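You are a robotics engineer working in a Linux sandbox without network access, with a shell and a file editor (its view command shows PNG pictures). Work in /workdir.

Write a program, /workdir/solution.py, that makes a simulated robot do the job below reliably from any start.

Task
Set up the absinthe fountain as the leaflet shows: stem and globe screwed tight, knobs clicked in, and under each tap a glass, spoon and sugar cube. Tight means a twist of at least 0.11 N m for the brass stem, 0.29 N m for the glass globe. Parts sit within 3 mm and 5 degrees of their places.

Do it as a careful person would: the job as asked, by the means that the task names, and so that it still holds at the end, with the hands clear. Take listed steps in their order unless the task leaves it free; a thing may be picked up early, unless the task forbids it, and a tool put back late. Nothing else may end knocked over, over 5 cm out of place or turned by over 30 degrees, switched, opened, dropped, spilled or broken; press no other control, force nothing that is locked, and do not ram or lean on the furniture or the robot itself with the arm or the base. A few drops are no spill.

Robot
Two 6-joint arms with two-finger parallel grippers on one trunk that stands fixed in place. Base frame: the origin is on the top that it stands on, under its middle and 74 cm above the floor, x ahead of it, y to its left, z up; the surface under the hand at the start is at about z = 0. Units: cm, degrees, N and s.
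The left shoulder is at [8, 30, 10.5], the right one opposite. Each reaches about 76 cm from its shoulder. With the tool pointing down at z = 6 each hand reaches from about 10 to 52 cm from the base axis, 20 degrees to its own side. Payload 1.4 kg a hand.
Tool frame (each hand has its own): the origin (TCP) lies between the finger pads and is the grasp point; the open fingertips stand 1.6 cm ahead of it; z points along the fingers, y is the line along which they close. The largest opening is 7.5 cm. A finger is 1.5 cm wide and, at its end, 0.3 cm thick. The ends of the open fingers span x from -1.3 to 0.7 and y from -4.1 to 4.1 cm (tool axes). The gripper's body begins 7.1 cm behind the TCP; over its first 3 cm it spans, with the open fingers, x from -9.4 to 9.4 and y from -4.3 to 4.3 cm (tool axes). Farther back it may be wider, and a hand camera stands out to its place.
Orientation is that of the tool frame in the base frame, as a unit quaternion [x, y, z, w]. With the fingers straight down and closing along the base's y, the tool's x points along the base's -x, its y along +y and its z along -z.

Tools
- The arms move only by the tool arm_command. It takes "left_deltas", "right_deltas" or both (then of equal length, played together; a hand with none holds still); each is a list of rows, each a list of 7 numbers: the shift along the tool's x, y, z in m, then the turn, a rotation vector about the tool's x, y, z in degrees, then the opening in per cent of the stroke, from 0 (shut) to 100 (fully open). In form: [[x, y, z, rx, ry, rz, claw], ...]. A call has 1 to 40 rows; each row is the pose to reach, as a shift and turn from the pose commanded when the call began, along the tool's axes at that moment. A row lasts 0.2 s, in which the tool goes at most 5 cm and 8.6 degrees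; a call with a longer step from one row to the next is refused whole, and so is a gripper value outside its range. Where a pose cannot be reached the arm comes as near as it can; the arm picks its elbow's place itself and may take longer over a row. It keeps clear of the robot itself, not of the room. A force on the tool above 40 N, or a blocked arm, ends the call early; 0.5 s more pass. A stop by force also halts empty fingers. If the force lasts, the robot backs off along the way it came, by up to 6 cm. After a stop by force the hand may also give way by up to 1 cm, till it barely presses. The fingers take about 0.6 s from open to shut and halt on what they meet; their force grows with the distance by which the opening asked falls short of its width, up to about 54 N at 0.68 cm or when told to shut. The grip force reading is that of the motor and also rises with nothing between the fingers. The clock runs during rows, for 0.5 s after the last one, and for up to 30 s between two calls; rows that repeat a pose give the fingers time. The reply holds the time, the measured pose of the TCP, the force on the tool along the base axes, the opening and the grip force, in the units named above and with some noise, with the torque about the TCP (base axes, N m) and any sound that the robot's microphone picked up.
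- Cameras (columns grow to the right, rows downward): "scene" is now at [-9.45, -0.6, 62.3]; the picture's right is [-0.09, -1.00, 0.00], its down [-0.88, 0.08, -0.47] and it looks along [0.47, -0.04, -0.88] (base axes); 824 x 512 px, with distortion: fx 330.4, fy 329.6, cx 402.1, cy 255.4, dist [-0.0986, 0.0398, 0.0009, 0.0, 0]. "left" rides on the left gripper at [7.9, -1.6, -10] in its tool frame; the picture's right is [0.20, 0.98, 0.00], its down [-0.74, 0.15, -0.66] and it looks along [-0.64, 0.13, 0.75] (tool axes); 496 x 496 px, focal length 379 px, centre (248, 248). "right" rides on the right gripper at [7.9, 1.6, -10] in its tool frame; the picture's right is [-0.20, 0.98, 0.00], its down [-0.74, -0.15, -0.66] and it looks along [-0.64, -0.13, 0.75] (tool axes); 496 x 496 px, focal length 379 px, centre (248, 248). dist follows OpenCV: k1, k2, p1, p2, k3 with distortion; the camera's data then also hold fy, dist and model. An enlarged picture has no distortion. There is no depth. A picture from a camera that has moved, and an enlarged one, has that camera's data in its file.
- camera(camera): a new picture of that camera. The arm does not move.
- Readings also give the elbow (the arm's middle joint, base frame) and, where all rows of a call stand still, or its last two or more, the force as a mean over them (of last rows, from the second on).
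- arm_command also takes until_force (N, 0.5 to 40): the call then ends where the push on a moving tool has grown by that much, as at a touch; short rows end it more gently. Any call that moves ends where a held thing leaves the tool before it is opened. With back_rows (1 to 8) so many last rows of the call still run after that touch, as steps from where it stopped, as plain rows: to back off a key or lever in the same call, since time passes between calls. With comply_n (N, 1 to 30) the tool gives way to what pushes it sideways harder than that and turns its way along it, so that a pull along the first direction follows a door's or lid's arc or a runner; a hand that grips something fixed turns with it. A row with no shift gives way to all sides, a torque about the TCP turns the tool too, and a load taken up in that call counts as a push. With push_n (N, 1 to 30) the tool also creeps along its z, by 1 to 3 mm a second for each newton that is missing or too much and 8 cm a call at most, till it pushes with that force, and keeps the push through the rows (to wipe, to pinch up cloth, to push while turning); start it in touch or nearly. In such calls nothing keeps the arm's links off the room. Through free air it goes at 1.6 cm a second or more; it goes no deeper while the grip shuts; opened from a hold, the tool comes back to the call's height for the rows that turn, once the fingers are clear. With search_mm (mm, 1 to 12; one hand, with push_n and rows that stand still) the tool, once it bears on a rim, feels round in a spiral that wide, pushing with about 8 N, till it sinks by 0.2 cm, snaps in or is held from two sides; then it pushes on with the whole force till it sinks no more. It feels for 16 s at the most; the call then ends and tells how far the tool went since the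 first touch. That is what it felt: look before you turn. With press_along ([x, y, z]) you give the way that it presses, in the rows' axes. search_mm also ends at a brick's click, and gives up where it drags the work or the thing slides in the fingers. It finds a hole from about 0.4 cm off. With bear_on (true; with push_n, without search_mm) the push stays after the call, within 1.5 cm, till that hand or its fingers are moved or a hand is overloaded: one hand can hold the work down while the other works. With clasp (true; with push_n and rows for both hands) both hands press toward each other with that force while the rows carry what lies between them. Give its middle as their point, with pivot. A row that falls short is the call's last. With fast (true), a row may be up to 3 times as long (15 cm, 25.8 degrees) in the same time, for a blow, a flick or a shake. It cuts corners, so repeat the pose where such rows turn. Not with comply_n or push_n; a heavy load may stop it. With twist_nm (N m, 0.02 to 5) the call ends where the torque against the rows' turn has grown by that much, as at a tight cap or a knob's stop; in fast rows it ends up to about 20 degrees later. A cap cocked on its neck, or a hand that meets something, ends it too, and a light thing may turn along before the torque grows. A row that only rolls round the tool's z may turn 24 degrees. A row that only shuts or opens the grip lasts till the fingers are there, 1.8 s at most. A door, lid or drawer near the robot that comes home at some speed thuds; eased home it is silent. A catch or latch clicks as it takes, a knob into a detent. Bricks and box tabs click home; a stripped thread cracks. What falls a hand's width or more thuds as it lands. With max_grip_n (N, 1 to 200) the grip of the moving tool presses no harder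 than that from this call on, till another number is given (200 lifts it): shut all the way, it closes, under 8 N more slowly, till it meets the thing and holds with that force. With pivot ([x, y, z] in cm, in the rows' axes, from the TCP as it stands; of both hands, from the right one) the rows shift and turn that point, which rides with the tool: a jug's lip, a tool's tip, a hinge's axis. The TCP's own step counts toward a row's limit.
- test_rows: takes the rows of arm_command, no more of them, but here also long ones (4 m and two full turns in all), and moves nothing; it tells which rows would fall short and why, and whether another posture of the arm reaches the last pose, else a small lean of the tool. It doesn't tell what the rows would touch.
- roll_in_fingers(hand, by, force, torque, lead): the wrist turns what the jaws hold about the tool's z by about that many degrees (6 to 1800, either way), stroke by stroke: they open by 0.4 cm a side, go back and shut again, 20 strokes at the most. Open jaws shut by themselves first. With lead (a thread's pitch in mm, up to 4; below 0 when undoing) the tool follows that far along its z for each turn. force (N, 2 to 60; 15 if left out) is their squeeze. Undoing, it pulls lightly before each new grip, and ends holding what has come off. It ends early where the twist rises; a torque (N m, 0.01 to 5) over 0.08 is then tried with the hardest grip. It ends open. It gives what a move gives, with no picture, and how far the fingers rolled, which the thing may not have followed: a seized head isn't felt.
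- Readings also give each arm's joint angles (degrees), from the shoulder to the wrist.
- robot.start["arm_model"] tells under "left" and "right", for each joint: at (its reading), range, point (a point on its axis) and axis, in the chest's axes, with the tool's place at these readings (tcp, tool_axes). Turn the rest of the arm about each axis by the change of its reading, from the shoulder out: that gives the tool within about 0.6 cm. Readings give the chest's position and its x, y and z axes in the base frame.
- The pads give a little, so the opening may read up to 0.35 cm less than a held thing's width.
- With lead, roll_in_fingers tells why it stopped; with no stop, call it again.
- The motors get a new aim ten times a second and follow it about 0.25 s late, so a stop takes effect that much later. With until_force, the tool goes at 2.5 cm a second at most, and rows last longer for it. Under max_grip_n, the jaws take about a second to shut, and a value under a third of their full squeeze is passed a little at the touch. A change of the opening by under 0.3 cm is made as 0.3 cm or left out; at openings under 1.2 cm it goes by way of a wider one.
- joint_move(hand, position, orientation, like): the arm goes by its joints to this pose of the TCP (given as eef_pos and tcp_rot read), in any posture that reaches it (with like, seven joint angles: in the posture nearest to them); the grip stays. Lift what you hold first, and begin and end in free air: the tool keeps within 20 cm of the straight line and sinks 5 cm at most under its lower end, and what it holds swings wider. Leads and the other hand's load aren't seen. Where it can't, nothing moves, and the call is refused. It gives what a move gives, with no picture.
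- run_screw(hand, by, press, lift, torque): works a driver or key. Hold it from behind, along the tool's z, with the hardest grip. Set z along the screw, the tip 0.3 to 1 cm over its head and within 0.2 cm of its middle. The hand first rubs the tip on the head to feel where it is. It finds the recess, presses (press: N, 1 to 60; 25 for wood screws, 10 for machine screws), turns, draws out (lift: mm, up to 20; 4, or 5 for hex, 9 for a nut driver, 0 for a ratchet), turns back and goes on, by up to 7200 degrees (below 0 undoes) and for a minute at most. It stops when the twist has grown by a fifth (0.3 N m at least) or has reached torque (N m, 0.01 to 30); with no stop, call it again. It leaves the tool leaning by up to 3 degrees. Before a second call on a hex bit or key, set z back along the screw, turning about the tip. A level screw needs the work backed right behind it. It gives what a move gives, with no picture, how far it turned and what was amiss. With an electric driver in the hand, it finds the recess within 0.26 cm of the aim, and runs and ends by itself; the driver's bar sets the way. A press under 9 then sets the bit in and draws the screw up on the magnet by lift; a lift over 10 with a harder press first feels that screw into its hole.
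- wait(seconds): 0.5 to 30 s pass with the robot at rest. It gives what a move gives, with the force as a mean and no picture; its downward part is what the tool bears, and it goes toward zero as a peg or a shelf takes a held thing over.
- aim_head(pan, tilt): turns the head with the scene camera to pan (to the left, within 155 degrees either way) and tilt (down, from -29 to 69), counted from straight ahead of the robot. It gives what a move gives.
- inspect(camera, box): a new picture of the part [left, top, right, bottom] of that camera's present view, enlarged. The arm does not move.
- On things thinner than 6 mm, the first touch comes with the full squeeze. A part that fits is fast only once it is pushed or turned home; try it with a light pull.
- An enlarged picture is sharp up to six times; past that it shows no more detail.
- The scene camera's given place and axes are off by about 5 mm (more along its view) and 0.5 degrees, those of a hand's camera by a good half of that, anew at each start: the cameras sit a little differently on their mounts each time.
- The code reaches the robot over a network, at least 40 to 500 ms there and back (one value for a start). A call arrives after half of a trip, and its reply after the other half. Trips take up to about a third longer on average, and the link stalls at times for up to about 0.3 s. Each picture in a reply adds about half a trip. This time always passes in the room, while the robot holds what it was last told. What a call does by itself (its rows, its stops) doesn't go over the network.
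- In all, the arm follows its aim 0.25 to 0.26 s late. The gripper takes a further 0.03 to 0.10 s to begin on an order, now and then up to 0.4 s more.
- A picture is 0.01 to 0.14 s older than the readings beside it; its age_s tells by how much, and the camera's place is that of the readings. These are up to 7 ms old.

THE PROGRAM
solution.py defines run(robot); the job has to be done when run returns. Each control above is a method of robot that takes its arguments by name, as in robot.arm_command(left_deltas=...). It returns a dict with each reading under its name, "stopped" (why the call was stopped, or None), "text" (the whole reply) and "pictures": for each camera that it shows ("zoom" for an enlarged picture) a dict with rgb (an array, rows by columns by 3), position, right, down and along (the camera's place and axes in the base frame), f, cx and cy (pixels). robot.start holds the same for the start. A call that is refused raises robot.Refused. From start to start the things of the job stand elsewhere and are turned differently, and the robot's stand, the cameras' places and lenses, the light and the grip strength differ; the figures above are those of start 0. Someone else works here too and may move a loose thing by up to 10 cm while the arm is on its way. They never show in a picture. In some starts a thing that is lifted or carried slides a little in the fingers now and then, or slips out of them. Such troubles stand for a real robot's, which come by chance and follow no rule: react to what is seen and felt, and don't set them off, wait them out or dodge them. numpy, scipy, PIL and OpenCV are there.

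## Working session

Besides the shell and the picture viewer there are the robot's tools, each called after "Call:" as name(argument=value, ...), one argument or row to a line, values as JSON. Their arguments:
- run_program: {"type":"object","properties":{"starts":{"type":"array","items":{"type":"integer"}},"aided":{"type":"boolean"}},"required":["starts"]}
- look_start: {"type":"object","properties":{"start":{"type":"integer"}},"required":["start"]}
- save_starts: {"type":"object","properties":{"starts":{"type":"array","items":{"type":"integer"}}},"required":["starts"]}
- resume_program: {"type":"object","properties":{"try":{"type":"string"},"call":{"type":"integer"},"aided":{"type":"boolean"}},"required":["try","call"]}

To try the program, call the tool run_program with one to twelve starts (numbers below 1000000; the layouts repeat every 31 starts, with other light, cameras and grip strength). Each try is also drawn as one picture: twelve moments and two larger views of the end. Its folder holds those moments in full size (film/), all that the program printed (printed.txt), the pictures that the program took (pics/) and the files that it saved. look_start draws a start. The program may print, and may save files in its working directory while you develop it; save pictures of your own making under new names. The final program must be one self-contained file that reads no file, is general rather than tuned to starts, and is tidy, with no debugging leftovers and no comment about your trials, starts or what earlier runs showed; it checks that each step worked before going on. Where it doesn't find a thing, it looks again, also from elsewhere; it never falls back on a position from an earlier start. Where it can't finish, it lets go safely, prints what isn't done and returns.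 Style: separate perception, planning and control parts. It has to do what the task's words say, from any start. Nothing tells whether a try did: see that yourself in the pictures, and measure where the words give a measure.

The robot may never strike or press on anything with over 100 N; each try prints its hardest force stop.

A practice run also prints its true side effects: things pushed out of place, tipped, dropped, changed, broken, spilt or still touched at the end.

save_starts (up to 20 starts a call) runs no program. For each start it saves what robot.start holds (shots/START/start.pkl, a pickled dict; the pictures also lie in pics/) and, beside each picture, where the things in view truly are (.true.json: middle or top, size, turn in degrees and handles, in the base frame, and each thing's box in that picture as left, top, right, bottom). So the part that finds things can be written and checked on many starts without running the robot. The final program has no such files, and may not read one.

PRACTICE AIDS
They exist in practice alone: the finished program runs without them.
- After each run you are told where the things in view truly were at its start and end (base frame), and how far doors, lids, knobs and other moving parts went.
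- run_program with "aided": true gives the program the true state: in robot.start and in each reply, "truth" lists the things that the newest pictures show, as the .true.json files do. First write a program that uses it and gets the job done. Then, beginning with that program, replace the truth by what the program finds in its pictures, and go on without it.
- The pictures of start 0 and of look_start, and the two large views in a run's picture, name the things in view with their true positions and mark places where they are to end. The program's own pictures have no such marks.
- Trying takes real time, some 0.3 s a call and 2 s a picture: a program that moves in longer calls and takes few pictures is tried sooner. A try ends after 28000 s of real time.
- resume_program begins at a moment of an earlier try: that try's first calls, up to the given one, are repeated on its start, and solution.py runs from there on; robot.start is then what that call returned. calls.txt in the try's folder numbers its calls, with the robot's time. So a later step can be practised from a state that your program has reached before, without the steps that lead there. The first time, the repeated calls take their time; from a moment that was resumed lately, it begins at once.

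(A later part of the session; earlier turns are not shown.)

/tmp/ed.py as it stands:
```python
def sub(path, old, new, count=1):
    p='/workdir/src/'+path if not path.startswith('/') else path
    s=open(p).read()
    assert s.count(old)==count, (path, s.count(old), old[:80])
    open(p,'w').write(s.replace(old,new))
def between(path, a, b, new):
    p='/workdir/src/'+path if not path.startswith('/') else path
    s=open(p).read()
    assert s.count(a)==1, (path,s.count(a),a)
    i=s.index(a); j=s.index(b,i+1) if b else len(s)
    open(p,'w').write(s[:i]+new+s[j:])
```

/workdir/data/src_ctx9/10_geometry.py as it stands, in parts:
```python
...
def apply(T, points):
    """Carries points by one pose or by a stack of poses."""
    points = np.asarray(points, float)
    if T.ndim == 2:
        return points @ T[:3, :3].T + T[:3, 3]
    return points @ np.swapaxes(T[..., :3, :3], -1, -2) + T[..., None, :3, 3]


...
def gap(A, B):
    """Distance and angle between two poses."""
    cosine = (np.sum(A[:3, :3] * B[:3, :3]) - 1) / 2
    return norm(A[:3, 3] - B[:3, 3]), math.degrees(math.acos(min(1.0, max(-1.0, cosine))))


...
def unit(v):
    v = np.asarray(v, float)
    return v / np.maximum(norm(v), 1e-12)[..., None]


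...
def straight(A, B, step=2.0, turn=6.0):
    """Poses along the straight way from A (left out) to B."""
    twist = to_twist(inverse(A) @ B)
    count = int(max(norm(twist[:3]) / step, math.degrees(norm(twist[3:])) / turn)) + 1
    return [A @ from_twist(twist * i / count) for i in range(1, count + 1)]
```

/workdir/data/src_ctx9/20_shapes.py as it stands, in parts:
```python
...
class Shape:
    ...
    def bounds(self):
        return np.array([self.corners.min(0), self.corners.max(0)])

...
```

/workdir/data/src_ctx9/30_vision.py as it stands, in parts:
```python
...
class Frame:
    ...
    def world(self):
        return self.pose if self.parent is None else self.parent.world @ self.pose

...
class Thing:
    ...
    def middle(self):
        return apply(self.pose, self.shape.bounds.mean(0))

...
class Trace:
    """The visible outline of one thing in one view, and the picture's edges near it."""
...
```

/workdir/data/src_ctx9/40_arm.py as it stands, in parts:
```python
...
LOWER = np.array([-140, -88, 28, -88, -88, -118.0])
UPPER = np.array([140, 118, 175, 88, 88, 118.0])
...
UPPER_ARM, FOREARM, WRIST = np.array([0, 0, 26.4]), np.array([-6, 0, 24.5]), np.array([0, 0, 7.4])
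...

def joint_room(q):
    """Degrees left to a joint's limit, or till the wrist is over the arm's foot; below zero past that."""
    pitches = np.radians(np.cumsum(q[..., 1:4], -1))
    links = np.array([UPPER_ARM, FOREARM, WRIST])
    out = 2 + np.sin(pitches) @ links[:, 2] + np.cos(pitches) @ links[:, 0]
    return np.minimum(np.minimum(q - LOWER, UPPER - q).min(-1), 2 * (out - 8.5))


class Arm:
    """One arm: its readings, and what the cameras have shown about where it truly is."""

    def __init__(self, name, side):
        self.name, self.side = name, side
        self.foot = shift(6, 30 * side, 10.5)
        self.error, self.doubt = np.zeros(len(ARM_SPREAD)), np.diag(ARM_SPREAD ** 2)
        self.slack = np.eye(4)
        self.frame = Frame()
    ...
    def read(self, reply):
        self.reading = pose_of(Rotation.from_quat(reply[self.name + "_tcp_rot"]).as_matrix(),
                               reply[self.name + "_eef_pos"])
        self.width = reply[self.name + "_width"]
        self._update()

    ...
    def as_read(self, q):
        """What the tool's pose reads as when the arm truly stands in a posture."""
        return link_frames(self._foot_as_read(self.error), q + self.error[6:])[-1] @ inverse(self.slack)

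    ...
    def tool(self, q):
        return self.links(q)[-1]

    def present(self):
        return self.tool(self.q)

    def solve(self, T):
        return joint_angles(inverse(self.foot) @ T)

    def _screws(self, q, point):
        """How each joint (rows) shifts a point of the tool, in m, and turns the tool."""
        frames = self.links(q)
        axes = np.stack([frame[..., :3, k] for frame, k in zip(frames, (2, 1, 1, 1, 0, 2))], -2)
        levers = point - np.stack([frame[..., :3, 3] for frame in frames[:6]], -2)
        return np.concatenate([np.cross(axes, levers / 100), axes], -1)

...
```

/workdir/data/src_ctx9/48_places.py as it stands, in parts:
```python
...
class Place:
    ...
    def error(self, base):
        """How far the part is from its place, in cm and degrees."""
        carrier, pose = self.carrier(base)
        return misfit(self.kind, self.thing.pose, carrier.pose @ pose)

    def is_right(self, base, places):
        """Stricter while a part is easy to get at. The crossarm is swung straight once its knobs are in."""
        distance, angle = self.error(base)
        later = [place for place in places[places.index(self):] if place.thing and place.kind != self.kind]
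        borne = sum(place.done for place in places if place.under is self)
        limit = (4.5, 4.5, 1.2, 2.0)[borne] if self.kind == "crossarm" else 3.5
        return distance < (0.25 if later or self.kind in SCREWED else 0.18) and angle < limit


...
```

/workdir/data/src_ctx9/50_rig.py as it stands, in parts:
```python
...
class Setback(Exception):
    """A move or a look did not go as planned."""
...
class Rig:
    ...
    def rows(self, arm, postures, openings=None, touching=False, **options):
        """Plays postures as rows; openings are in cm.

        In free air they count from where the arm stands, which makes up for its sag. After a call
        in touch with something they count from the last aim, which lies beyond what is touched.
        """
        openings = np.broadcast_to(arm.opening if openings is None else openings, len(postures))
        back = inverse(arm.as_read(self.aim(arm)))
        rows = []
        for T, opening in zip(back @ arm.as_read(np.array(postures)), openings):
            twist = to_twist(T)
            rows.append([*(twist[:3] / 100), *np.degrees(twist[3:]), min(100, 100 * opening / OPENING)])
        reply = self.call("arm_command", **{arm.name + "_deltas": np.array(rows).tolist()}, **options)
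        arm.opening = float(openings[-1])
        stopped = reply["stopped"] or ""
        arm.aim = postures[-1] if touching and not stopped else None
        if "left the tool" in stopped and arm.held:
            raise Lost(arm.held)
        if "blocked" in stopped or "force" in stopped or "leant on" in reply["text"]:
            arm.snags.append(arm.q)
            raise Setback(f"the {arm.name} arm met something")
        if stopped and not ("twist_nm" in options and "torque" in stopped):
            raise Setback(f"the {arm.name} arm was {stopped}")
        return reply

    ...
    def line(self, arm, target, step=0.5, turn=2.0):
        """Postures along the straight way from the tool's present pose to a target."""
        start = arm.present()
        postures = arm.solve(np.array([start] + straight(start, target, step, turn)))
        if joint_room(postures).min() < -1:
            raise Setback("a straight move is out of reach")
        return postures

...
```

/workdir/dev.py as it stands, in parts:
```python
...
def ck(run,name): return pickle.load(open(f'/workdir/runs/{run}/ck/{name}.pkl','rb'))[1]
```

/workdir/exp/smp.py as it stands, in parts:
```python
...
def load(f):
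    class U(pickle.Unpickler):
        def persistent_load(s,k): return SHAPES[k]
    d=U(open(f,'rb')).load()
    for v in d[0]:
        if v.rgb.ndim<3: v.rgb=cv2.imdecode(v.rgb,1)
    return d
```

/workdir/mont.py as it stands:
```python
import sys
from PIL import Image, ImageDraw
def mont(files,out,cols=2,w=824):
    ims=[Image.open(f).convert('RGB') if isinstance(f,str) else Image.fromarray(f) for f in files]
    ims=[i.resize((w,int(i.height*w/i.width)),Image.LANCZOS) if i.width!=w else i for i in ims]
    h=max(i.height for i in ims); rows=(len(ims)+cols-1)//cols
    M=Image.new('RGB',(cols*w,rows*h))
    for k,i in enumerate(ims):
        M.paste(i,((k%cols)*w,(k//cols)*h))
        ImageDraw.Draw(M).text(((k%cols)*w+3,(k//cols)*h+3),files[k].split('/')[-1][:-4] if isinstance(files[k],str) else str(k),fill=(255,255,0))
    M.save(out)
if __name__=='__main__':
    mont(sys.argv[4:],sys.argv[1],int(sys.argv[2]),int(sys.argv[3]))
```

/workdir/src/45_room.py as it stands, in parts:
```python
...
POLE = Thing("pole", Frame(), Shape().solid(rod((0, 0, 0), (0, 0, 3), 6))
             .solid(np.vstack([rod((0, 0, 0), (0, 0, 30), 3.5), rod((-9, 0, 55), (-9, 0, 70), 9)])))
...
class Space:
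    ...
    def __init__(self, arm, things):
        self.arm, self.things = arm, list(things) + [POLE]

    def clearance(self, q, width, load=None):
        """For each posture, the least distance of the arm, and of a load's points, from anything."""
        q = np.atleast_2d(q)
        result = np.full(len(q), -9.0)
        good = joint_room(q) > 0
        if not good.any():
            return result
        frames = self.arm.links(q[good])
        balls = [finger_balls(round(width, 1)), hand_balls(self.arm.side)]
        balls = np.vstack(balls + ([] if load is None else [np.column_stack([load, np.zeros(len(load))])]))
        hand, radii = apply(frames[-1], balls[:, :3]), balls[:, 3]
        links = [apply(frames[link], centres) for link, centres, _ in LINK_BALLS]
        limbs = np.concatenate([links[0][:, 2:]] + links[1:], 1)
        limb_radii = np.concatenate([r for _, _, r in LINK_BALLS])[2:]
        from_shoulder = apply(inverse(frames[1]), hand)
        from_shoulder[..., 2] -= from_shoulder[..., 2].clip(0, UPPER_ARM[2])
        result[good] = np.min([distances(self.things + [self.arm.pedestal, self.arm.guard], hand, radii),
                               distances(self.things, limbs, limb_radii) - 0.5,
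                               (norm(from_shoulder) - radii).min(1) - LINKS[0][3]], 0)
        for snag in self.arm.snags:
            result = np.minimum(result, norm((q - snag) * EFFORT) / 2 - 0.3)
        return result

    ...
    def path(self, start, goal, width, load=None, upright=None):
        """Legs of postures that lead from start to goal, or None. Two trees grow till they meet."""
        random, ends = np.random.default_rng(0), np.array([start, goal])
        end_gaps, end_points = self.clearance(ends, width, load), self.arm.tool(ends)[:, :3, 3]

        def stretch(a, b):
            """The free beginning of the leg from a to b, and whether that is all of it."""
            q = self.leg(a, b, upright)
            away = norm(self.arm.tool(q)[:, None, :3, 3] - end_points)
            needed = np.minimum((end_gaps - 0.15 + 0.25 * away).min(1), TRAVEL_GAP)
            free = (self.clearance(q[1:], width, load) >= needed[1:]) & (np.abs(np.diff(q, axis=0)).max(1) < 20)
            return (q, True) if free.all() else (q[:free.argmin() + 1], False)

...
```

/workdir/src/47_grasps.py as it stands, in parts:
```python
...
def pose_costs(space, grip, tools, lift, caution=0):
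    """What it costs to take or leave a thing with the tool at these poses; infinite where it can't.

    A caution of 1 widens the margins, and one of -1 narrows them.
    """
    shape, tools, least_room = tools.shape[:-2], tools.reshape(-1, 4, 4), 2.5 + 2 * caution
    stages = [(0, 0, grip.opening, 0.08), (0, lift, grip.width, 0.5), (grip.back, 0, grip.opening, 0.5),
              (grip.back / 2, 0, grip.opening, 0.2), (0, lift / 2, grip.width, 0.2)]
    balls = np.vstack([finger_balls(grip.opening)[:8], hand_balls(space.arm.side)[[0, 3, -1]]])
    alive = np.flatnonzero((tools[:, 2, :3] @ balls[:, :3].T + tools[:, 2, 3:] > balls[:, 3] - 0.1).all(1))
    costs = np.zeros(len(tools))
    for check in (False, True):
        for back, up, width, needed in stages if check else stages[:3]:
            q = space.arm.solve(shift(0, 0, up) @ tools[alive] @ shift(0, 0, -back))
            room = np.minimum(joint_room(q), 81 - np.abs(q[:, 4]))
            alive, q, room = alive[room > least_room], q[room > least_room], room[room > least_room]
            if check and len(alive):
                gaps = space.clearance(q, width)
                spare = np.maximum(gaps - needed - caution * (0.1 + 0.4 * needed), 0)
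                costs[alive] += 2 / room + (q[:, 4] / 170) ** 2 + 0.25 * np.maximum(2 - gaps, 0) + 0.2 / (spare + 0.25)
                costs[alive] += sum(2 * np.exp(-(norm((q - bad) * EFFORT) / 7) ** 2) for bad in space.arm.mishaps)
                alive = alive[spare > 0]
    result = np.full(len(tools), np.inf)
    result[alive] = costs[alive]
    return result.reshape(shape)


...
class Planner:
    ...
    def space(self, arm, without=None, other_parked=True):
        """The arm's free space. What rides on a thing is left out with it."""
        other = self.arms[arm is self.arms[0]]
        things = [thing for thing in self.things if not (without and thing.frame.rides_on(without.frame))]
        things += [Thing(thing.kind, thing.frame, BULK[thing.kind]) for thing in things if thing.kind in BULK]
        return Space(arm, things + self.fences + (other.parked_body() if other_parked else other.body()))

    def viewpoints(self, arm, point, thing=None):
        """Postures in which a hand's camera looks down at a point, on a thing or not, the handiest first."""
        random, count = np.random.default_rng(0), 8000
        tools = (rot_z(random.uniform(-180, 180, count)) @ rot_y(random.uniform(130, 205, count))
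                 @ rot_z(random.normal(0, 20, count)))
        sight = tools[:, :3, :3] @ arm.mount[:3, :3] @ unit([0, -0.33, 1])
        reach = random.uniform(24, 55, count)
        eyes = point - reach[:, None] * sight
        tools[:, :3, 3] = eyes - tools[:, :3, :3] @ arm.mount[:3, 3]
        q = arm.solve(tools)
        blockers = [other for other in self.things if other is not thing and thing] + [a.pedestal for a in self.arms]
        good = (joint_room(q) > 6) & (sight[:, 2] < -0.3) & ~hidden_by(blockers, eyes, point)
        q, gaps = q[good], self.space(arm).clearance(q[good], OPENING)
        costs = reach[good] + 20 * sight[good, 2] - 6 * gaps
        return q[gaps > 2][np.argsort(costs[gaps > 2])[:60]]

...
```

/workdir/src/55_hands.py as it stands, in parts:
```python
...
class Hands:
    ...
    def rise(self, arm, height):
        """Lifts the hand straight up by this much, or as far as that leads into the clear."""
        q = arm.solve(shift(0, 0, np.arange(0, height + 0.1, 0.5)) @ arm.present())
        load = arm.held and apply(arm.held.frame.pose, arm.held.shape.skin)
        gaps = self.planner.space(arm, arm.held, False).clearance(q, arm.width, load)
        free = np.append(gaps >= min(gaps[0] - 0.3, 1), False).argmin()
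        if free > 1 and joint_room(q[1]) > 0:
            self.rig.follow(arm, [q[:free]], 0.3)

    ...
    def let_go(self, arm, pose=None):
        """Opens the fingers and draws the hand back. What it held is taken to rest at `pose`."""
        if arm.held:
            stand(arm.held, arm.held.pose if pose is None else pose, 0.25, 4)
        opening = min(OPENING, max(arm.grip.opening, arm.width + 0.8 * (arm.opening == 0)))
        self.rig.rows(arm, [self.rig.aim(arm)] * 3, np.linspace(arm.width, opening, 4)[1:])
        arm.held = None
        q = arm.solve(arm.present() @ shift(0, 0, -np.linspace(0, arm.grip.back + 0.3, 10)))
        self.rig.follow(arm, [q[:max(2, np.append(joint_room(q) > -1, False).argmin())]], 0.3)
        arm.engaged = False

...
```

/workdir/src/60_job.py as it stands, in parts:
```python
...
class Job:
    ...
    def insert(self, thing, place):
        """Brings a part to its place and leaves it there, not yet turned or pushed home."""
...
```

```bash
cd /workdir && cat exp/smp.py; cat exp/t2.py; cat src/30_vision.py
```

```text
from dev import *
def load(f):
    class U(pickle.Unpickler):
        def persistent_load(s,k): return SHAPES[k]
    d=U(open(f,'rb')).load()
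    for v in d[0]:
        if v.rgb.ndim<3: v.rgb=cv2.imdecode(v.rgb,1)
    return d
from dev import *
import sys
sys.path.insert(0,'exp')
from smp import load
ims=[]
for f in sys.argv[1:]:
    views,thing,others,spread,tr,held=load(glob.glob(f)[0])
    for v in views:
        c=v.project(thing.middle[None])[0][0]; sc=v.f/norm(thing.middle-v.frame.world[:3,3]); r=int(2.2*sc)
        for mode in (0,1):
            im=cv2.resize(cv2.getRectSubPix(v.rgb,(2*r,2*r),(float(c[0]-.5),float(c[1]-.5))),(300,300),interpolation=cv2.INTER_CUBIC)
            if mode:
                t=Trace(v,thing,others,300)
                for p,rim in zip(v.project(t.points())[0],t.rim): cv2.circle(im,tuple(np.round((p-c)*150/r+150).astype(int)),1,(0,255,255) if rim else (255,0,255),-1)
            ims.append(im)
rows=[np.hstack(ims[i:i+4]) for i in range(0,len(ims),4)]
cv2.imwrite('t.png',np.vstack(rows)[...,::-1])


# ------------------------------------------------------------------------------------------------
# Perception: fitting outlines to pictures
# ------------------------------------------------------------------------------------------------

def scatter(spread, at=np.eye(4)):
    """Covariance of a pose from spreads (cm, then degrees) along and about the axes of `at`."""
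    spread = np.repeat(spread, 3) if len(spread) == 2 else np.array(spread, float)
    R = at[:3, :3]
    carry = np.block([[R, np.cross(at[:3, 3], R.T).T], [0 * R, R]])
    carry = carry * np.maximum(spread * np.repeat([1, np.pi / 180], 3), 1e-5)
    return carry @ carry.T


class Frame:
    """A pose relative to a parent frame. With a spread (cm and degrees) a fit may change it."""

    def __init__(self, pose=np.eye(4), spread=None, parent=None):
        self.parent = parent
        self.reset(pose, spread)

    def reset(self, pose=None, spread=None):
        self.pose = self.expected = self.pose if pose is None else pose
        self.posterior = self.covariance = scatter(spread) if np.ndim(spread) == 1 else spread

    @property
    def world(self):
        return self.pose if self.parent is None else self.parent.world @ self.pose

    def rides_on(self, frame):
        return self is frame or (self.parent is not None and self.parent.rides_on(frame))

    def chain(self):
        """The frames that a fit may change, from this one up."""
        above = self.parent.chain() if self.parent else []
        return above if self.covariance is None else [self] + above


class Thing:
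    """A shape at a frame."""

    def __init__(self, kind, frame, shape=None):
        self.kind, self.frame, self.shape = kind, frame, shape or SHAPES[kind]

    @property
    def pose(self):
        return self.frame.world

    @property
    def position(self):
        return self.frame.world[:3, 3]

    @property
    def middle(self):
        return apply(self.pose, self.shape.bounds.mean(0))

    def corners(self):
        return apply(self.pose, self.shape.corners)


def stand(thing, pose, slide, turn, parent=None):
    """Says that a thing rests at about this pose: it may be off sideways and about the vertical."""
    thing.frame.parent = parent
    thing.frame.reset(pose if parent is None else inverse(parent.world) @ pose)
    level = inverse(pose) @ shift(*thing.middle)
    thing.frame.reset(spread=scatter((slide, slide, 0.02, 0.15, 0.15, turn), level))


def camera_pose(picture):
    axes = np.column_stack([picture["right"], picture["down"], picture["along"]])
    u, _, v = np.linalg.svd(axes)
    return pose_of(u @ v, picture["position"])


class View:
    """A picture without distortion, taken from a camera frame."""

    def __init__(self, picture, frame, blockers=()):
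        self.frame, self.blockers = frame, list(blockers)
        self.rgb = np.ascontiguousarray(picture["rgb"])
        self.f, self.centre = float(picture["f"]), np.array([picture["cx"], picture["cy"]], float)
        self.size = np.array(self.rgb.shape[1::-1])
        self._blurred, self._slopes = {}, {}

    def blurred(self, sigma):
        if sigma not in self._blurred:
            self._blurred[sigma] = cv2.GaussianBlur(self.rgb.astype(np.float32), (0, 0), sigma)
        return self._blurred[sigma]

    def detach(self):
        """Leaves the view where it is when its camera moves on."""
        self.frame = Frame(self.frame.world, (0.08, 0.15))
        self.blockers = [Thing(thing.kind, Frame(thing.pose), thing.shape) for thing in self.blockers]
        return self

    def project(self, points):
        """Pixels and depths of points."""
        local = apply(inverse(self.frame.world), points)
        depth = local[..., 2]
        return self.f * local[..., :2] / np.maximum(depth, 1e-3)[..., None] + self.centre, depth

    def pixel_rates(self, points):
        """How the pixels of points change as the points move: one 2x3 matrix a point."""
        pixels, depth = self.project(points)
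        axes = self.frame.world[:3, :3].T
        rates = self.f * axes[:2] - (pixels - self.centre)[:, :, None] * axes[2]
        return rates / np.maximum(depth, 1e-3)[:, None, None]

    def inside(self, pixels, margin=0):
        return ((pixels > margin) & (pixels < self.size - margin)).all(-1)

    def on_level(self, pixels, height):
        """Where the rays through pixels meet a level plane."""
        T = self.frame.world
        flat = (np.asarray(pixels, float) - self.centre) / self.f
        rays = np.concatenate([flat, np.ones(flat.shape[:-1] + (1,))], -1) @ T[:3, :3].T
        return T[:3, 3] + rays * (height - T[2, 3]) / np.minimum(rays[..., 2:], -1e-3)

    def sample(self, image, pixels):
        spots = (pixels - 0.5).astype(np.float32)
        return cv2.remap(image, spots[..., 0], spots[..., 1], cv2.INTER_LINEAR,
                         borderMode=cv2.BORDER_REPLICATE)

    def slopes(self, tint, sigma):
        """Gradient of a tint across the picture, squashed to lengths under one."""
        if (tint, sigma) not in self._slopes:
            weights = TINT_TABLE[tint] if TINT_TABLE[tint].any() else np.full(3, 0.33)
            level = np.log(self.blurred(1.0) + 20) @ weights.astype(np.float32)
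            slope = np.dstack([cv2.Sobel(level, cv2.CV_32F, *d, scale=1 / 8) for d in ((1, 0), (0, 1))])
            length = np.sqrt((slope * slope).sum(2, keepdims=True))
            slope *= length / (length * length + 0.022 ** 2)
            slope = cv2.GaussianBlur(slope, (0, 0), sigma) * (0.6 + 0.45 * sigma)
            self._slopes[tint, sigma] = slope / np.maximum(1, norm(slope))[..., None]
        return self._slopes[tint, sigma]

    def edge_strength(self, pixels, normals, tints, sigma):
        """How well the picture shows edges with these outward normals at these pixels."""
        strength = np.zeros(pixels.shape[:-1], np.float32)
        for tint in np.unique(tints):
            chosen = tints == tint
            slope = self.sample(self.slopes(tint, sigma), pixels[:, chosen])
            across = -(slope * normals[..., chosen, :]).sum(-1)
            lengthwise = np.abs(slope[..., 0] * normals[..., chosen, 1]
                                - slope[..., 1] * normals[..., chosen, 0])
            across = across if TINT_TABLE[tint].any() else 0.5 * np.abs(across)
            strength[:, chosen] = np.maximum(across - 0.7 * lengthwise, 0)
        return strength * self.inside(pixels)


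def hidden_by(things, points, eye, through_glass=False):
    hidden = np.zeros(len(points), bool)
    for thing in things:
        back = inverse(thing.pose)
        local, local_eye = apply(back, points), apply(back, eye)
        for solid in thing.shape.solids:
            if not (through_glass and solid.clear):
                hidden |= solid.hides(local, local_eye)
    return hidden


class Trace:
    """The visible outline of one thing in one view, and the picture's edges near it."""

    def __init__(self, view, thing, others, limit=260):
        self.view, self.thing = view, thing
        T, eye = thing.pose, view.frame.world[:3, 3]
        rows = thing.shape.outline(apply(inverse(T), eye))
        pixels, depth = view.project(apply(T, rows[:, :3]))
        whole = max(len(rows), 1)
        rows = rows[view.inside(pixels, 3) & (depth > 2)]
        in_view, probed = len(rows), np.clip(len(rows), 1, 2 * limit)
        rows = rows[np.linspace(0, in_view - 1, min(in_view, probed)).astype(int)]
        rows = rows[~hidden_by([thing], apply(T, rows[:, :3]), eye, True)]
        bare = max(len(rows), 1)
        blockers = [t for t in others if t is not thing] + view.blockers
        rows = rows[~hidden_by(blockers, apply(T, rows[:, :3]), eye)]
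        self.visible = in_view / whole * len(rows) / bare
        length = in_view * thing.shape.spacing * len(rows) / probed
        self.usable = len(rows) >= 12 and length > 4.5   # a shorter scrap would fit any edge
        rows = rows[np.linspace(0, len(rows) - 1, min(len(rows), limit)).astype(int)]
        self.local, self.rim = rows[:, :3], rows[:, 10] > 0
        self.tints = np.where(self.rim, rows[:, 9], 0).astype(int)
        rates = view.pixel_rates(self.points())
        tangent = unit(np.einsum("nij,nj->ni", rates, rows[:, 3:6] @ T[:3, :3].T))
        outward = np.einsum("nij,nj->ni", rates, rows[:, 6:9] @ T[:3, :3].T)
        self.normals = tangent[:, ::-1] * [1, -1]
        self.normals *= np.where((self.normals * outward).sum(1) < 0, -1, 1)[:, None]
        self.scale = view.f / max(norm(self.points().mean(0) - eye), 1) if len(rows) else 1
        self.noise = math.hypot(0.55, 0.018 * self.scale)
        self.support = 0.0

    def __len__(self):
        return len(self.local)

    def points(self):
        return apply(self.thing.pose, self.local)

    def find_edges(self, reach):
        """Notes the four best edges along each normal, within so many pixels."""
        step = max(1.0, reach / 24)
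        offsets = np.arange(-math.ceil(reach / step) - 3, math.ceil(reach / step) + 4) * step
        self.anchors = self.view.project(self.points())[0]
        line = self.anchors[:, None] + offsets[:, None] * self.normals[:, None]
        image = self.view.blurred(0.7 if step < 1.5 else 1.5)
        side = (self.normals[:, ::-1] * [1, -1])[:, None] * step
        colours = sum(self.view.sample(image, line + k * side) for k in (-2.5, -1, 1, 2.5)) / 4
        change = (colours[:, :-2] - colours[:, 2:]) / (cv2.blur(colours, (9, 1))[:, 1:-1] + 20)
        light = change.mean(2, keepdims=True)
        strength = np.sqrt((0.55 * light[..., 0]) ** 2 + ((change - light) ** 2).sum(2))
        tinted = (change * TINT_TABLE[self.tints][:, None]).sum(2)
        strength = strength + 0.8 * np.maximum(tinted, 0)
        a, b, c = strength[:, :-2], strength[:, 1:-1], strength[:, 2:]
        fitting = np.clip(0.45 + 1.6 * tinted[:, 1:-1] / (b + 1e-6), 0.15, 1)
        quality = ((b > a) & (b >= c)) * b * b / (b * b + 0.06 ** 2) * fitting
        quality *= self.view.inside(line[:, 2:-2], 1) * np.sqrt(b / (b.max(1, keepdims=True) + 1e-6))
        where = offsets[2:-2] + step * 0.5 * (a - c) / np.minimum(a - 2 * b + c, -1e-6)
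        best = np.argsort(-quality, axis=1)[:, :4]
        self.offsets = np.take_along_axis(where, best, 1)
        self.quality = np.take_along_axis(quality, best, 1)

    def misses(self, width):
        """Distance from each outline point to its edge, and the trust in that edge."""
        moved = ((self.view.project(self.points())[0] - self.anchors) * self.normals).sum(1)
        miss = self.offsets - moved[:, None]
        likely = self.quality * np.exp(-0.5 * (miss / width) ** 2)
        total = likely.sum(1)
        return (likely * miss).sum(1) / (total + 1e-9), total / (total + 0.12)


class Fit:
    """Moves the free frames of views and things until the outlines lie on the pictures' edges.

    The pairs of view and thing are taken in turn, each searched for only as far as the earlier
    ones leave it uncertain. A pair whose outline the picture does not bear out is left out.
    """

    def __init__(self, pairs, others=(), least_support=0.45):
        self.others = list({id(t): t for t in list(others) + [t for _, t in pairs]}.values())
        frames = [f for view, thing in pairs for f in view.frame.chain() + thing.frame.chain()]
        self.frames = list({id(f): f for f in frames}.values())
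        self.prior = np.zeros((6 * len(self.frames),) * 2)
        for i, frame in enumerate(self.frames):
            self.prior[6 * i:6 * i + 6, 6 * i:6 * i + 6] = np.linalg.inv(frame.covariance)
        self.covariance = np.linalg.inv(self.prior)
        self.traces = []
        self.random = np.random.default_rng(0)
        for view, thing in pairs:
            self._take_up(view, thing, least_support)
        self.traces = [Trace(t.view, t.thing, self.others) for t in self.traces]
        self.traces = [t for t in self.traces if t.usable]
        for trace in self.traces:
            trace.find_edges(4 * trace.noise + 2)
        self._settle(self.traces, (1.6, 1.3, 1.1, 1.1))
        for i, frame in enumerate(self.frames):
            frame.posterior = self.covariance[6 * i:6 * i + 6, 6 * i:6 * i + 6]

    def support(self, thing, view=None):
        """The best share of a thing's outline that a picture bore out."""
        return max([t.support for t in self.traces if t.thing is thing and view in (None, t.view)],
                   default=0.0)

    def _rates(self, trace):
        """How the outline's pixels change with each free frame."""
        points = trace.points()
        pixel = trace.view.pixel_rates(points)
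        rates = np.zeros((len(points), 2, 6 * len(self.frames)))
        for sign, owner in ((1, trace.thing.frame), (-1, trace.view.frame)):
            for frame in owner.chain():
                T, i = frame.world, 6 * self.frames.index(frame)
                rates[:, :, i:i + 3] += sign * pixel @ T[:3, :3]
                rates[:, :, i + 3:i + 6] += sign * np.cross((points - T[:3, 3])[:, None], pixel) @ T[:3, :3]
        return rates

    def _move(self, step):
        for i, frame in enumerate(self.frames):
            frame.pose = frame.pose @ from_twist(step[6 * i:6 * i + 6])

    def _search(self, trace):
        """Tries many poses within the present uncertainty and moves to the best one."""
        pick = np.linspace(0, len(trace) - 1, min(len(trace), 110)).astype(int)
        root = np.linalg.cholesky(self.covariance + 1e-12 * np.eye(len(self.covariance)))
        rates = self._rates(trace)[pick] @ root / math.sqrt(len(pick))
        _, sizes, ways = np.linalg.svd(rates.reshape(-1, len(root)), full_matrices=False)
        used = sizes > 0.8
        if not used.any() or sizes[0] < 1.5 * trace.noise:
            return
        sizes, ways = sizes[used], ways[used]
        moves = (rates @ ways.T * math.sqrt(len(pick))).reshape(-1, len(sizes)).T
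        pixels = trace.view.project(trace.points()[pick])[0]
        best, width = np.zeros((1, len(sizes))), np.full(len(sizes), 1.25)
        sigmas = [s for s in (12, 6, 3, 1.5) if s < max(sizes[0] / 2, 2)]
        for sigma in sigmas + sigmas[-1:]:
            count = 1500 if len(best) == 1 and sizes[0] > 6 else 600
            trials = best[np.arange(count) % len(best)]
            trials[len(best):] += width * self.random.normal(size=trials[len(best):].shape)
            spots = pixels + (trials @ moves).reshape(count, -1, 2)
            score = trace.view.edge_strength(spots, trace.normals[pick], trace.tints[pick], sigma)
            score = score.mean(1) - 0.006 * (trials * trials).sum(1)
            best, width = trials[np.argsort(-score)[:12]], np.minimum(0.8 * sigma / sizes, 0.6)
        self._move(root @ ways.T @ best[0])

    def _settle(self, traces, widths):
        """Least-squares steps with edges trusted within these multiples of their noise."""
        for width in widths:
            matrix = self.prior.copy()
            drift = [to_twist(inverse(f.expected) @ f.pose) for f in self.frames]
            pull = -self.prior @ np.concatenate(drift or [[]])
            for trace in traces:
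                miss, trust = trace.misses(trace.noise * (width if trace is traces[-1] else min(width, 2)))
                trace.support = float(trust[trace.rim].mean()) if trace.rim.any() else 0.0
                rates = (self._rates(trace) * trace.normals[:, :, None]).sum(1)
                weight = trust * min(1, 40 / len(trace)) / trace.noise ** 2
                # Light and blur may swell or shrink a silhouette, so its size counts for little.
                swell = weight * trace.rim / math.sqrt(weight @ trace.rim + (0.8 * trace.noise) ** -2)
                weighted = weight * rates.T - np.outer(swell @ rates, swell)
                matrix += weighted @ rates
                pull += weighted @ miss
            self.covariance = np.linalg.inv(matrix)
            self._move(self.covariance @ pull)

    def _take_up(self, view, thing, least_support):
        before, covariance = [f.pose for f in self.frames], self.covariance
        trace = Trace(view, thing, self.others)
        if trace.usable:
            self._search(trace)
        for widths in ((5, 3.5, 2.5, 2), (2.5, 1.8, 1.4, 1.2, 1.2)):
            trace = Trace(view, thing, self.others)
            if not trace.usable:
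                break
            trace.find_edges(2.5 * widths[0] * trace.noise)
            self._settle(self.traces + [trace], widths)
        if trace.usable and trace.support >= least_support:
            self.traces.append(trace)
        else:
            self.covariance = covariance
            for frame, pose in zip(self.frames, before):
                frame.pose = pose


def agreement(views, thing, others):
    """The share of a thing's visible outline that the views bear out, and how much of it is visible."""
    borne = seen = 0.0
    for view in views:
        trace = Trace(view, thing, others)
        if trace.usable and trace.rim.any():
            trace.find_edges(4 * trace.noise + 2)
            borne += trace.visible * trace.misses(1.2 * trace.noise)[1][trace.rim].mean()
            seen += trace.visible
    return borne / max(seen, 1e-6), seen


def revise(views, thing, others, spread):
    """Tries whether a thing has strayed by about this spread, or by three times as much.

    The farther off a pose is, the better the views must bear it out. Returns the agreement in the end.
    """
    frame = thing.frame
    start, kept = frame.pose, (frame.pose, frame.covariance)
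    borne, seen = agreement(views, thing, others)
    merit = borne
    for factor, good_enough in ((1, 0.85), (3, 0.55)):
        if borne < good_enough:
            frame.reset(start)
            for scale in (factor, 0.5):
                frame.reset(spread=spread * scale ** 2)
                Fit([(view, thing) for view in views], others)
            better, shown = agreement(views, thing, others)
            move = to_twist(inverse(start) @ frame.pose)
            doubt = 0.04 + 0.04 * math.sqrt(move @ np.linalg.solve(spread, move))
            if better - doubt > merit and better > 0.48 and shown > 0.8 * seen:
                merit, borne, seen, kept = better - doubt, better, shown, (frame.pose, frame.posterior)
    frame.reset(*kept)
    return borne, seen
```

```bash
cd /workdir && cat > exp/t5.py <<'EOF'
from dev import *
import sys
sys.path.insert(0,'exp')
from smp import load
for run,kind in [a.split(':') for a in sys.argv[1:]]:
  print(run,kind)
  for f in sorted(glob.glob(f'runs/{run}/smp/*_{kind}.pkl')):
    views,thing,others,spread,tr,held=load(f)
    if not held: continue
    T=thing.frame.parent.world
    m=apply(thing.frame.pose,thing.shape.bounds.mean(0))
    e=(thing.middle-tr)
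    cam=views[-1].frame.world[:3,3]; ray=unit(thing.middle-cam)
    print(f[-20:],'inhand',m.round(2),'err',e.round(2),'tool',(e@T[:3,:3]).round(2),'along ray %.2f'%(e@ray),'head vis %.2f'%Trace(views[0],thing,others).visible, 'z %.1f'%thing.middle[2])
EOF
./py exp/t5.py 050_start6:cube 050_start6:spoon 050_start13:cube 050_start14:cube 050_start15:cube
```

```text
050_start6 cube
smp/0305_12_cube.pkl inhand [-0.12  0.13  1.11] err [-0.09  0.    0.07] tool [-0.03  0.09 -0.06] along ray -0.02 head vis 0.34 z 3.8
smp/0309_12_cube.pkl inhand [-0.17  0.08  0.95] err [0.11 0.26 0.33] tool [ 0.18  0.1  -0.38] along ray -0.40 head vis 0.12 z 15.0
smp/0316_12_cube.pkl inhand [-0.14  0.08  0.96] err [0.06 0.36 0.32] tool [ 0.27  0.04 -0.4 ] along ray -0.48 head vis 0.12 z 14.0
smp/0320_12_cube.pkl inhand [-0.24  0.11  1.03] err [0.08 0.2  0.19] tool [ 0.16  0.07 -0.23] along ray -0.27 head vis 0.14 z 13.8
smp/0327_12_cube.pkl inhand [-0.23  0.08  1.04] err [0.02 0.13 0.27] tool [ 0.07  0.01 -0.29] along ray -0.27 head vis 0.14 z 13.9
smp/0351_12_cube.pkl inhand [0.01 0.03 1.37] err [-0.01  0.08  0.09] tool [-0.01  0.08 -0.09] along ray -0.06 head vis 0.03 z 13.6
smp/0353_12_cube.pkl inhand [-0.    0.03  1.38] err [0.1  0.04 0.12] tool [-0.12  0.04 -0.1 ] along ray -0.01 head vis 0.03 z 13.6
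smp/0360_12_cube.pkl inhand [0.   0.01 1.37] err [ 0.05 -0.03  0.1 ] tool [-0.08 -0.02 -0.09] along ray -0.03 head vis 0.04 z 13.9
smp/0378_13_cube.pkl inhand [-0.07 -0.    1.48] err [ 0.01  0.13 -0.02] tool [-0.    0.13  0.03] along ray 0.04 head vis 0.64 z 3.6
smp/0381_13_cube.pkl inhand [-0.13  0.02  1.53] err [ 0.02  0.12 -0.01] tool [-0.01  0.12  0.01] along ray 0.03 head vis 0.61 z 15.2
smp/0388_13_cube.pkl inhand [-0.13  0.    1.52] err [ 0.09  0.1  -0.07] tool [-0.07  0.1   0.09] along ray 0.12 head vis 0.62 z 13.8
smp/0392_13_cube.pkl inhand [-0.15  0.03  1.51] err [ 0.1   0.14 -0.03] tool [-0.09  0.14  0.05] along ray 0.10 head vis 0.59 z 13.9
050_start6 spoon
mp/0247_10_spoon.pkl inhand [ 4.33 -0.03 -0.42] err [0.06 0.03 0.06] tool [ 0.03  0.06 -0.07] along ray -0.06 head vis 0.89 z 4.3
mp/0250_10_spoon.pkl inhand [ 4.53 -0.06 -0.42] err [-0.11  0.02  0.03] tool [ 0.1   0.01 -0.06] along ray -0.09 head vis 0.88 z 14.0
mp/0257_10_spoon.pkl inhand [ 4.52 -0.04 -0.39] err [-0.08  0.08  0.06] tool [ 0.07  0.07 -0.08] along ray -0.09 head vis 0.86 z 12.9
mp/0260_10_spoon.pkl inhand [ 4.53 -0.02 -0.41] err [-0.08  0.02  0.09] tool [ 0.06  0.01 -0.11] along ray -0.12 head vis 0.87 z 13.0
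mp/0278_11_spoon.pkl inhand [ 4.3   0.02 -1.  ] err [0.14 0.02 0.13] tool [-0.02  0.14 -0.13] along ray -0.09 head vis 0.89 z 4.2
mp/0281_11_spoon.pkl inhand [ 4.38 -0.06 -1.01] err [-0.05 -0.03  0.07] tool [ 0.01 -0.04 -0.08] along ray -0.09 head vis 0.19 z 13.8
mp/0288_11_spoon.pkl inhand [ 4.39 -0.06 -0.98] err [-0.03 -0.04  0.07] tool [ 0.   -0.04 -0.07] along ray -0.07 head vis 0.20 z 13.1
mp/0736_11_spoon.pkl inhand [ 4.42 -0.02  0.01] err [-0.18  0.08  0.29] tool [ 0.12  0.06 -0.32] along ray -0.33 head vis 0.48 z 12.8
mp/0738_11_spoon.pkl inhand [ 4.42 -0.02  0.02] err [-0.12  0.02  0.21] tool [ 0.07  0.01 -0.23] along ray -0.24 head vis 0.48 z 12.7
mp/0742_11_spoon.pkl inhand [ 4.43 -0.04  0.04] err [-0.1  -0.03  0.23] tool [ 0.05 -0.04 -0.24] along ray -0.25 head vis 0.52 z 13.0
050_start13 cube
smp/0326_12_cube.pkl inhand [ 0.16 -0.06  1.05] err [0.17 0.11 0.02] tool [ 0.07  0.18 -0.04] along ray -0.05 head vis 0.24 z 3.3
smp/0329_12_cube.pkl inhand [ 0.12 -0.04  1.25] err [ 0.16  0.16 -0.03] tool [-0.14  0.17  0.06] along ray 0.15 head vis 0.59 z 14.7
smp/0334_12_cube.pkl inhand [ 0.11 -0.05  1.27] err [0.14 0.14 0.02] tool [-0.13  0.14  0.01] along ray 0.10 head vis 0.60 z 13.8
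smp/0352_13_cube.pkl inhand [ 0.11 -0.04  1.49] err [ 0.08 -0.09 -0.  ] tool [-0.04 -0.12  0.03] along ray 0.03 head vis 0.34 z 3.4
smp/0355_13_cube.pkl inhand [ 0.06 -0.03  1.52] err [-0.03  0.19  0.13] tool [ 0.08 -0.03 -0.22] along ray -0.23 head vis 0.61 z 14.9
smp/0360_13_cube.pkl inhand [ 0.05 -0.02  1.53] err [-0.05  0.19  0.12] tool [ 0.08 -0.05 -0.21] along ray -0.22 head vis 0.61 z 13.9
050_start14 cube
smp/0387_12_cube.pkl inhand [0.17 0.12 1.61] err [-0.09  0.26  0.03] tool [ 0.26 -0.06 -0.09] along ray -0.23 head vis 0.34 z 3.3
smp/0390_12_cube.pkl inhand [0.19 0.08 1.63] err [ 0.04  0.11 -0.05] tool [0.11 0.04 0.03] along ray -0.04 head vis 0.39 z 14.6
smp/0395_12_cube.pkl inhand [0.19 0.08 1.61] err [ 0.    0.08 -0.06] tool [ 0.1  -0.    0.03] along ray -0.02 head vis 0.38 z 13.8
smp/0417_13_cube.pkl inhand [0.2  0.07 1.54] err [-0.02  0.04 -0.01] tool [ 0.04 -0.02 -0.01] along ray -0.03 head vis 0.61 z 3.8
smp/0420_13_cube.pkl inhand [0.23 0.11 1.59] err [ 0.06 -0.11 -0.04] tool [-0.08  0.06  0.08] along ray 0.12 head vis 0.32 z 15.4
smp/0427_13_cube.pkl inhand [0.23 0.05 1.56] err [ 0.05 -0.05  0.06] tool [-0.08  0.05 -0.03] along ray 0.02 head vis 0.33 z 14.4
smp/0434_13_cube.pkl inhand [0.2  0.09 1.54] err [0.1  0.   0.04] tool [-0.01  0.1  -0.04] along ray -0.01 head vis 0.32 z 14.2
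smp/0439_13_cube.pkl inhand [0.21 0.09 1.54] err [ 0.06 -0.07  0.03] tool [-0.08  0.07  0.  ] along ray 0.05 head vis 0.32 z 13.8
050_start15 cube
smp/0291_12_cube.pkl inhand [0.14 0.03 1.48] err [0.13 0.12 0.04] tool [-0.12 -0.14  0.  ] along ray 0.08 head vis 0.38 z 3.6
smp/0294_12_cube.pkl inhand [0.35 0.13 1.31] err [-0.03 -0.02  0.02] tool [ 0.02 -0.02 -0.03] along ray -0.03 head vis 0.71 z 14.6
smp/0300_12_cube.pkl inhand [0.34 0.11 1.28] err [ 0.01 -0.01 -0.03] tool [-0.   -0.01  0.03] along ray 0.03 head vis 0.67 z 13.9
smp/0322_13_cube.pkl inhand [ 0.15 -0.05  1.46] err [-0.   -0.07  0.09] tool [-0.1   0.   -0.05] along ray 0.01 head vis 0.54 z 3.6
smp/0325_13_cube.pkl inhand [ 0.11 -0.05  1.49] err [ 0.01 -0.06  0.05] tool [-0.07  0.01 -0.02] along ray 0.03 head vis 0.41 z 14.8
smp/0332_13_cube.pkl inhand [ 0.14 -0.07  1.49] err [ 0.03  0.   -0.01] tool [0.01 0.03 0.01] along ray 0.01 head vis 0.41 z 13.9
smp/0339_13_cube.pkl inhand [ 0.1  -0.03  1.51] err [-0.01 -0.08  0.06] tool [-0.09 -0.01 -0.02] along ray 0.04 head vis 0.41 z 13.9
```

```bash
cd /workdir && cat > exp/t6.py <<'EOF'
from dev import *
s=pickle.load(open('shots/0/start.pkl','rb'))
for j in s['arm_model']['left']['joints'] if 'joints' in s['arm_model']['left'] else s['arm_model']['left']: print(j if not isinstance(j,dict) else j['range'])
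for run in ('050_start6','050_start13','050_start14','050_start15'):
    f=sorted(glob.glob(f'runs/{run}/ck/0*.pkl'))[-1]
    J=ck(run,f.split('/')[-1][:-4]); J=J[1] if isinstance(J,tuple) else J
    rnd=np.random.default_rng(0); q=rnd.uniform([-60,-20,40,-80,-60,-100],[60,70,140,86,60,100],(2000,6)); q=q[joint_room(q)>0]
    for a in J.rig.arms:
        d=a.solve(a.as_read(q))-q
        print(run,a.name,d.mean(0).round(1),d.std(0).round(1),a.error[6:].round(1))
EOF
./py exp/t6.py; cat dev.py | head -40
```

```text
at
range
point
axis
slides
tcp
tool_axes
050_start6 left [-0.9  0.4 -0.1 -0.8 -2.   0.7] [0.9 0.6 0.7 0.9 0.7 1.1] [-0.5 -1.   1.  -1.2 -1.8  0.6]
050_start6 right [-0.5  0.9 -0.3 -0.3 -1.6  1.3] [1.  0.6 1.2 1.2 0.8 1.1] [-0.5 -0.6  0.1  0.4 -1.4  0.9]
050_start13 left [ 1.6 -0.4  0.7 -0.   1.4  1.1] [0.7 0.7 1.3 1.1 0.8 1.1] [ 0.7 -1.2  0.6  0.   1.2  0.6]
050_start13 right [ 1.2  1.2 -0.4 -0.5  0.4  3. ] [1.2 1.1 2.1 1.6 1.  1.5] [ 0.2 -0.7 -0.3  0.6 -0.   2.7]
050_start14 left [-1.7  1.5 -2.   1.1 -1.6  5. ] [1.1 0.9 1.8 1.4 0.9 1.3] [-0.7 -0.3 -0.2  0.9 -1.3  5.2]
050_start14 right [-0.3  1.1 -0.7  0.2  0.6  2.9] [0.9 0.8 1.3 1.  0.7 1. ] [-0.  -0.4 -0.7  1.2  0.8  2.7]
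050_start15 left [ 1.2 -0.1  0.6 -0.5  1.6 -1.9] [0.7 0.8 1.1 1.  0.7 1.2] [ 0.2 -0.5 -0.2 -0.1  1.1 -1.9]
050_start15 right [ 1.7  1.9 -2.1  2.5  2.5  1.1] [1.3 1.1 2.1 1.7 1.1 1.5] [ 0.6 -0.2 -0.2  2.   2.3  0.4]
"""development helpers: load the sources into one namespace"""
import glob, pickle, time, os, sys
import numpy as np
np.set_printoptions(precision=2,suppress=True,linewidth=200)
for _f in sorted(glob.glob('/workdir/src/[0-9]*.py')):
    exec(compile(open(_f).read(),_f,'exec'),globals())
from PIL import Image
from mont import mont
KIND={'marble base':'base','brass stem':'stem','brass crossarm':'crossarm','green tap knob':'knob','absinthe glass':'glass','glass globe':'globe','brass lid':'lid','slotted spoon':'spoon','sugar cube':'cube'}
def draw(view,things,others=(),scale=1,color=None):
    im=cv2.resize(view.rgb,None,fx=scale,fy=scale,interpolation=cv2.INTER_CUBIC)
    for th in things:
        t=Trace(view,th,list(others)+list(things),400)
        if not len(t): continue
        for p,r in zip(view.project(t.points())[0]*scale-.5,t.rim):
            cv2.circle(im,(int(p[0]*16),int(p[1]*16)),12,color or ((0,255,255) if r else (255,0,255)),-1,cv2.LINE_AA,4)
    return im
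def true_pose(t):
    k=KIND[t['name']]; c=np.array(t['centre'],float)
    if k in('stem','knob'): return None
    T=shift(c[0],c[1],c[2]-t['size'][2]/2 if t['foot_top_z'][0]>.2 else 0)@rot_z(t['yaw'])
    return T@shift(0,2.38,0) if k=='spoon' else T
import types; _m=types.ModuleType('sol'); sys.modules['sol']=_m
for _n,_v in list(globals().items()):
    if isinstance(_v,type): setattr(_m,_v.__name__,_v)
def crash(run,name='crash'): return pickle.load(open(f'/workdir/runs/{run}/{name}.pkl','rb'))[1]
def ck(run,name): return pickle.load(open(f'/workdir/runs/{run}/ck/{name}.pkl','rb'))[1]
```

```bash
cd /workdir && cp -r src data/src_ctx10 && cat > exp/e1.py <<'EOF'
import sys; sys.path.insert(0,'exp')
from ed import *
between('40_arm.py','def joint_room(q):','class Arm:','''def joint_room(q):
    return np.minimum(q - LOWER, UPPER - q).min(-1)


''') if False else None
s=open('src/40_arm.py').read()
a=s.index('def joint_room(q):'); b=s.index('class Arm:')
s=s[:a]+'''def joint_room(q):
    return np.minimum(q - LOWER, UPPER - q).min(-1)


'''+s[b:]
s=s.replace('''    def _screws(self, q, point):''','''    def room(self, q):
        """Degrees left to a joint's limit, truly and as read, or till the wrist is over the arm's foot."""
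        pitches = np.radians(np.cumsum(q[..., 1:4], -1))
        links = np.array([UPPER_ARM, FOREARM, WRIST])
        out = 2 + np.sin(pitches) @ links[:, 2] + np.cos(pitches) @ links[:, 0]
        return np.min([joint_room(q), joint_room(self.solve(self.as_read(q))) + 0.5, 2 * (out - 8.5)], 0)

    def _screws(self, q, point):''')
open('src/40_arm.py','w').write(s)
sub('45_room.py','''        self.arm, self.things = arm, list(things) + [POLE]
''','''        self.arm, self.things = arm, list(things) + [POLE]
        self.least_room = min(arm.room(arm.q) - 0.5, 0)
''')
sub('45_room.py','good = joint_room(q) > 0','good = self.arm.room(q) > self.least_room')
sub('45_room.py','''        end_gaps, end_points = self.clearance(ends, width, load), self.arm.tool(ends)[:, :3, 3]
''','''        end_gaps, end_points = self.clearance(ends, width, load).clip(-1), self.arm.tool(ends)[:, :3, 3]
''')
sub('47_grasps.py','''            room = np.minimum(joint_room(q), 81 - np.abs(q[:, 4]))
            alive, q, room = alive[room > least_room], q[room > least_room], room[room > least_room]
''','''            room = np.minimum(space.arm.room(q) if check else joint_room(q), 81 - np.abs(q[:, 4]))
            alive, q, room = alive[room > least_room], q[room > least_room], room[room > least_room]
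''')
sub('47_grasps.py','good = (joint_room(q) > 6)','good = (arm.room(q) > 6)')
sub('50_rig.py','''        postures = arm.solve(np.array([start] + straight(start, target, step, turn)))
        if joint_room(postures).min() < -1:
''','''        postures = arm.solve(np.array([start] + straight(start, target, step, turn)))
        if arm.room(postures).min() < -1 or gap(start, target)[0] > 7:
''')
sub('55_hands.py','if free > 1 and joint_room(q[1]) > 0:','if free > 1 and arm.room(q[1]) > 0:')
sub('55_hands.py','np.append(joint_room(q) > -1, False)','np.append(arm.room(q) > -1, False)')
sub('50_rig.py','''        if stopped and not ("twist_nm" in options''','''        if "out of reach" in reply["text"] and gap(arm.present(), arm.tool(postures[-1]))[0] > 2:
            arm.snags.append(arm.q)
            raise Setback(f"the {arm.name} arm fell short")
        if stopped and not ("twist_nm" in options''')
sub('48_places.py','(4.5, 4.5, 1.2, 2.0)','(4.5, 4.5, 1.2, 1.7)')
EOF
python exp/e1.py; cat exp/ed.py; cat exp/feas4.py; grep -n "joint_room" src/*.py exp/hj.py exp/feas4.py world.py exp/world.py 2>/dev/null
```

```text
def sub(path, old, new, count=1):
    p='/workdir/src/'+path if not path.startswith('/') else path
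    s=open(p).read()
    assert s.count(old)==count, (path, s.count(old), old[:80])
    open(p,'w').write(s.replace(old,new))
def between(path, a, b, new):
    p='/workdir/src/'+path if not path.startswith('/') else path
    s=open(p).read()
    assert s.count(a)==1, (path,s.count(a),a)
    i=s.index(a); j=s.index(b,i+1) if b else len(s)
    open(p,'w').write(s[:i]+new+s[j:])
from world import *
seed=int(sys.argv[1]); rng=np.random.default_rng(seed)
for s in map(int,sys.argv[2:] or range(16)):
    rig=FakeRig(); things=world(s); base=things[0]; out=[]; t0=time.time()
    for th in things:
        if th.kind=='knob' and seed: th.frame.reset(shift(*th.middle[:2],0)@rot_z(rng.uniform(0,360))@RESTS[th.kind][0])
    PL=Planner(rig.arms,things,np.array([-9,0,62.])); PL.mark_out(); places=leaflet_places()
    def go(th,goal):
        txt=''
        for i in range(5):
            r=PL.route(th,goal)
            if r is None:
                if os.environ.get('WHY'):
                    g=GRIPS[th.kind][0]; print('  ',th.kind,th.middle,'->',goal.pose[:3,3],'base',base.position,round(heading(base.pose[:3,0])))
                    for a in rig.arms: why(PL.space(a,th),g,th.pose@g.poses,LIFT)
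                    print('   goal')
                    for a in rig.arms: why(PL.space(a,th),g,goal.poses@g.poses[:,:1],goal.lift)
                return txt+'!!!'
            cost,(arm,grip,grasp),where=r; txt+=arm.name[0] if grip.firm else arm.name[0].upper()
            if where is goal: break
            th.frame.reset(where.pose)
        return txt
    for rnd in range(4):
        n=0
        for th,spot in hemmed_in(PL,base,[t for t in things if t.kind in PARTS],places):
            t=go(th,spot); out.append('STAGE '+th.kind+':'+t)
            if '!' not in t:
                h=PL.route(th,spot,False).hold; c=PL.goal_costs(PL.space(h.arm,th),h.grip,spot,h.grasp[None])[0]; th.frame.reset(spot.poses[c.argmin()]); n+=1
        if not n: break
    out.append('%.0fs'%(time.time()-t0))
    for p in places:
        while p.thing is None:
            loose=[t for t in things if t.kind==p.kind and all(q.thing is not t for q in places)]
            if not loose: break
            _,th,pl,*_=rehearse(PL,base,loose,[q for q in places if q.kind==p.kind and q.thing is None])
            txt=go(th,pl.goal(base)); pl.seat(th,base)
            if p.kind in SCREWED: h,span=PL.stroke(th); txt+=f'/{span}' if h else '/!!!'
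            if p.kind=='knob' and PL.push(th) is None:
                txt+='/!!!'
                if os.environ.get('WHY'):
                    print('  push',th.middle)
                    for a in rig.arms: why(PL.space(a),PUSH,th.pose@PUSH.poses,.5)
            if p.kind=='knob' and PL.push(th) and PL.push(th).grip is not PUSH: txt+='/grip'
            out.append(p.kind[:3]+':'+txt)
        if p.kind=='knob' and p is places[9] and all(PL.hold(q.thing,GRIPS['knob'][0])[1] is None for q in places[8:10] if q.thing): out.append('swing!!!')
    print('%2d'%s,*out,'%.1fs'%(time.time()-t0),flush=True)
src/40_arm.py:44:def joint_room(q):
src/40_arm.py:109:        return np.min([joint_room(q), joint_room(self.solve(self.as_read(q))) + 0.5, 2 * (out - 8.5)], 0)
src/47_grasps.py:79:            room = np.minimum(space.arm.room(q) if check else joint_room(q), 81 - np.abs(q[:, 4]))
exp/world.py:45:    room=np.min([np.minimum(joint_room(q),80-np.abs(np.nan_to_num(q[:,4]))) for q in qs],0)
```

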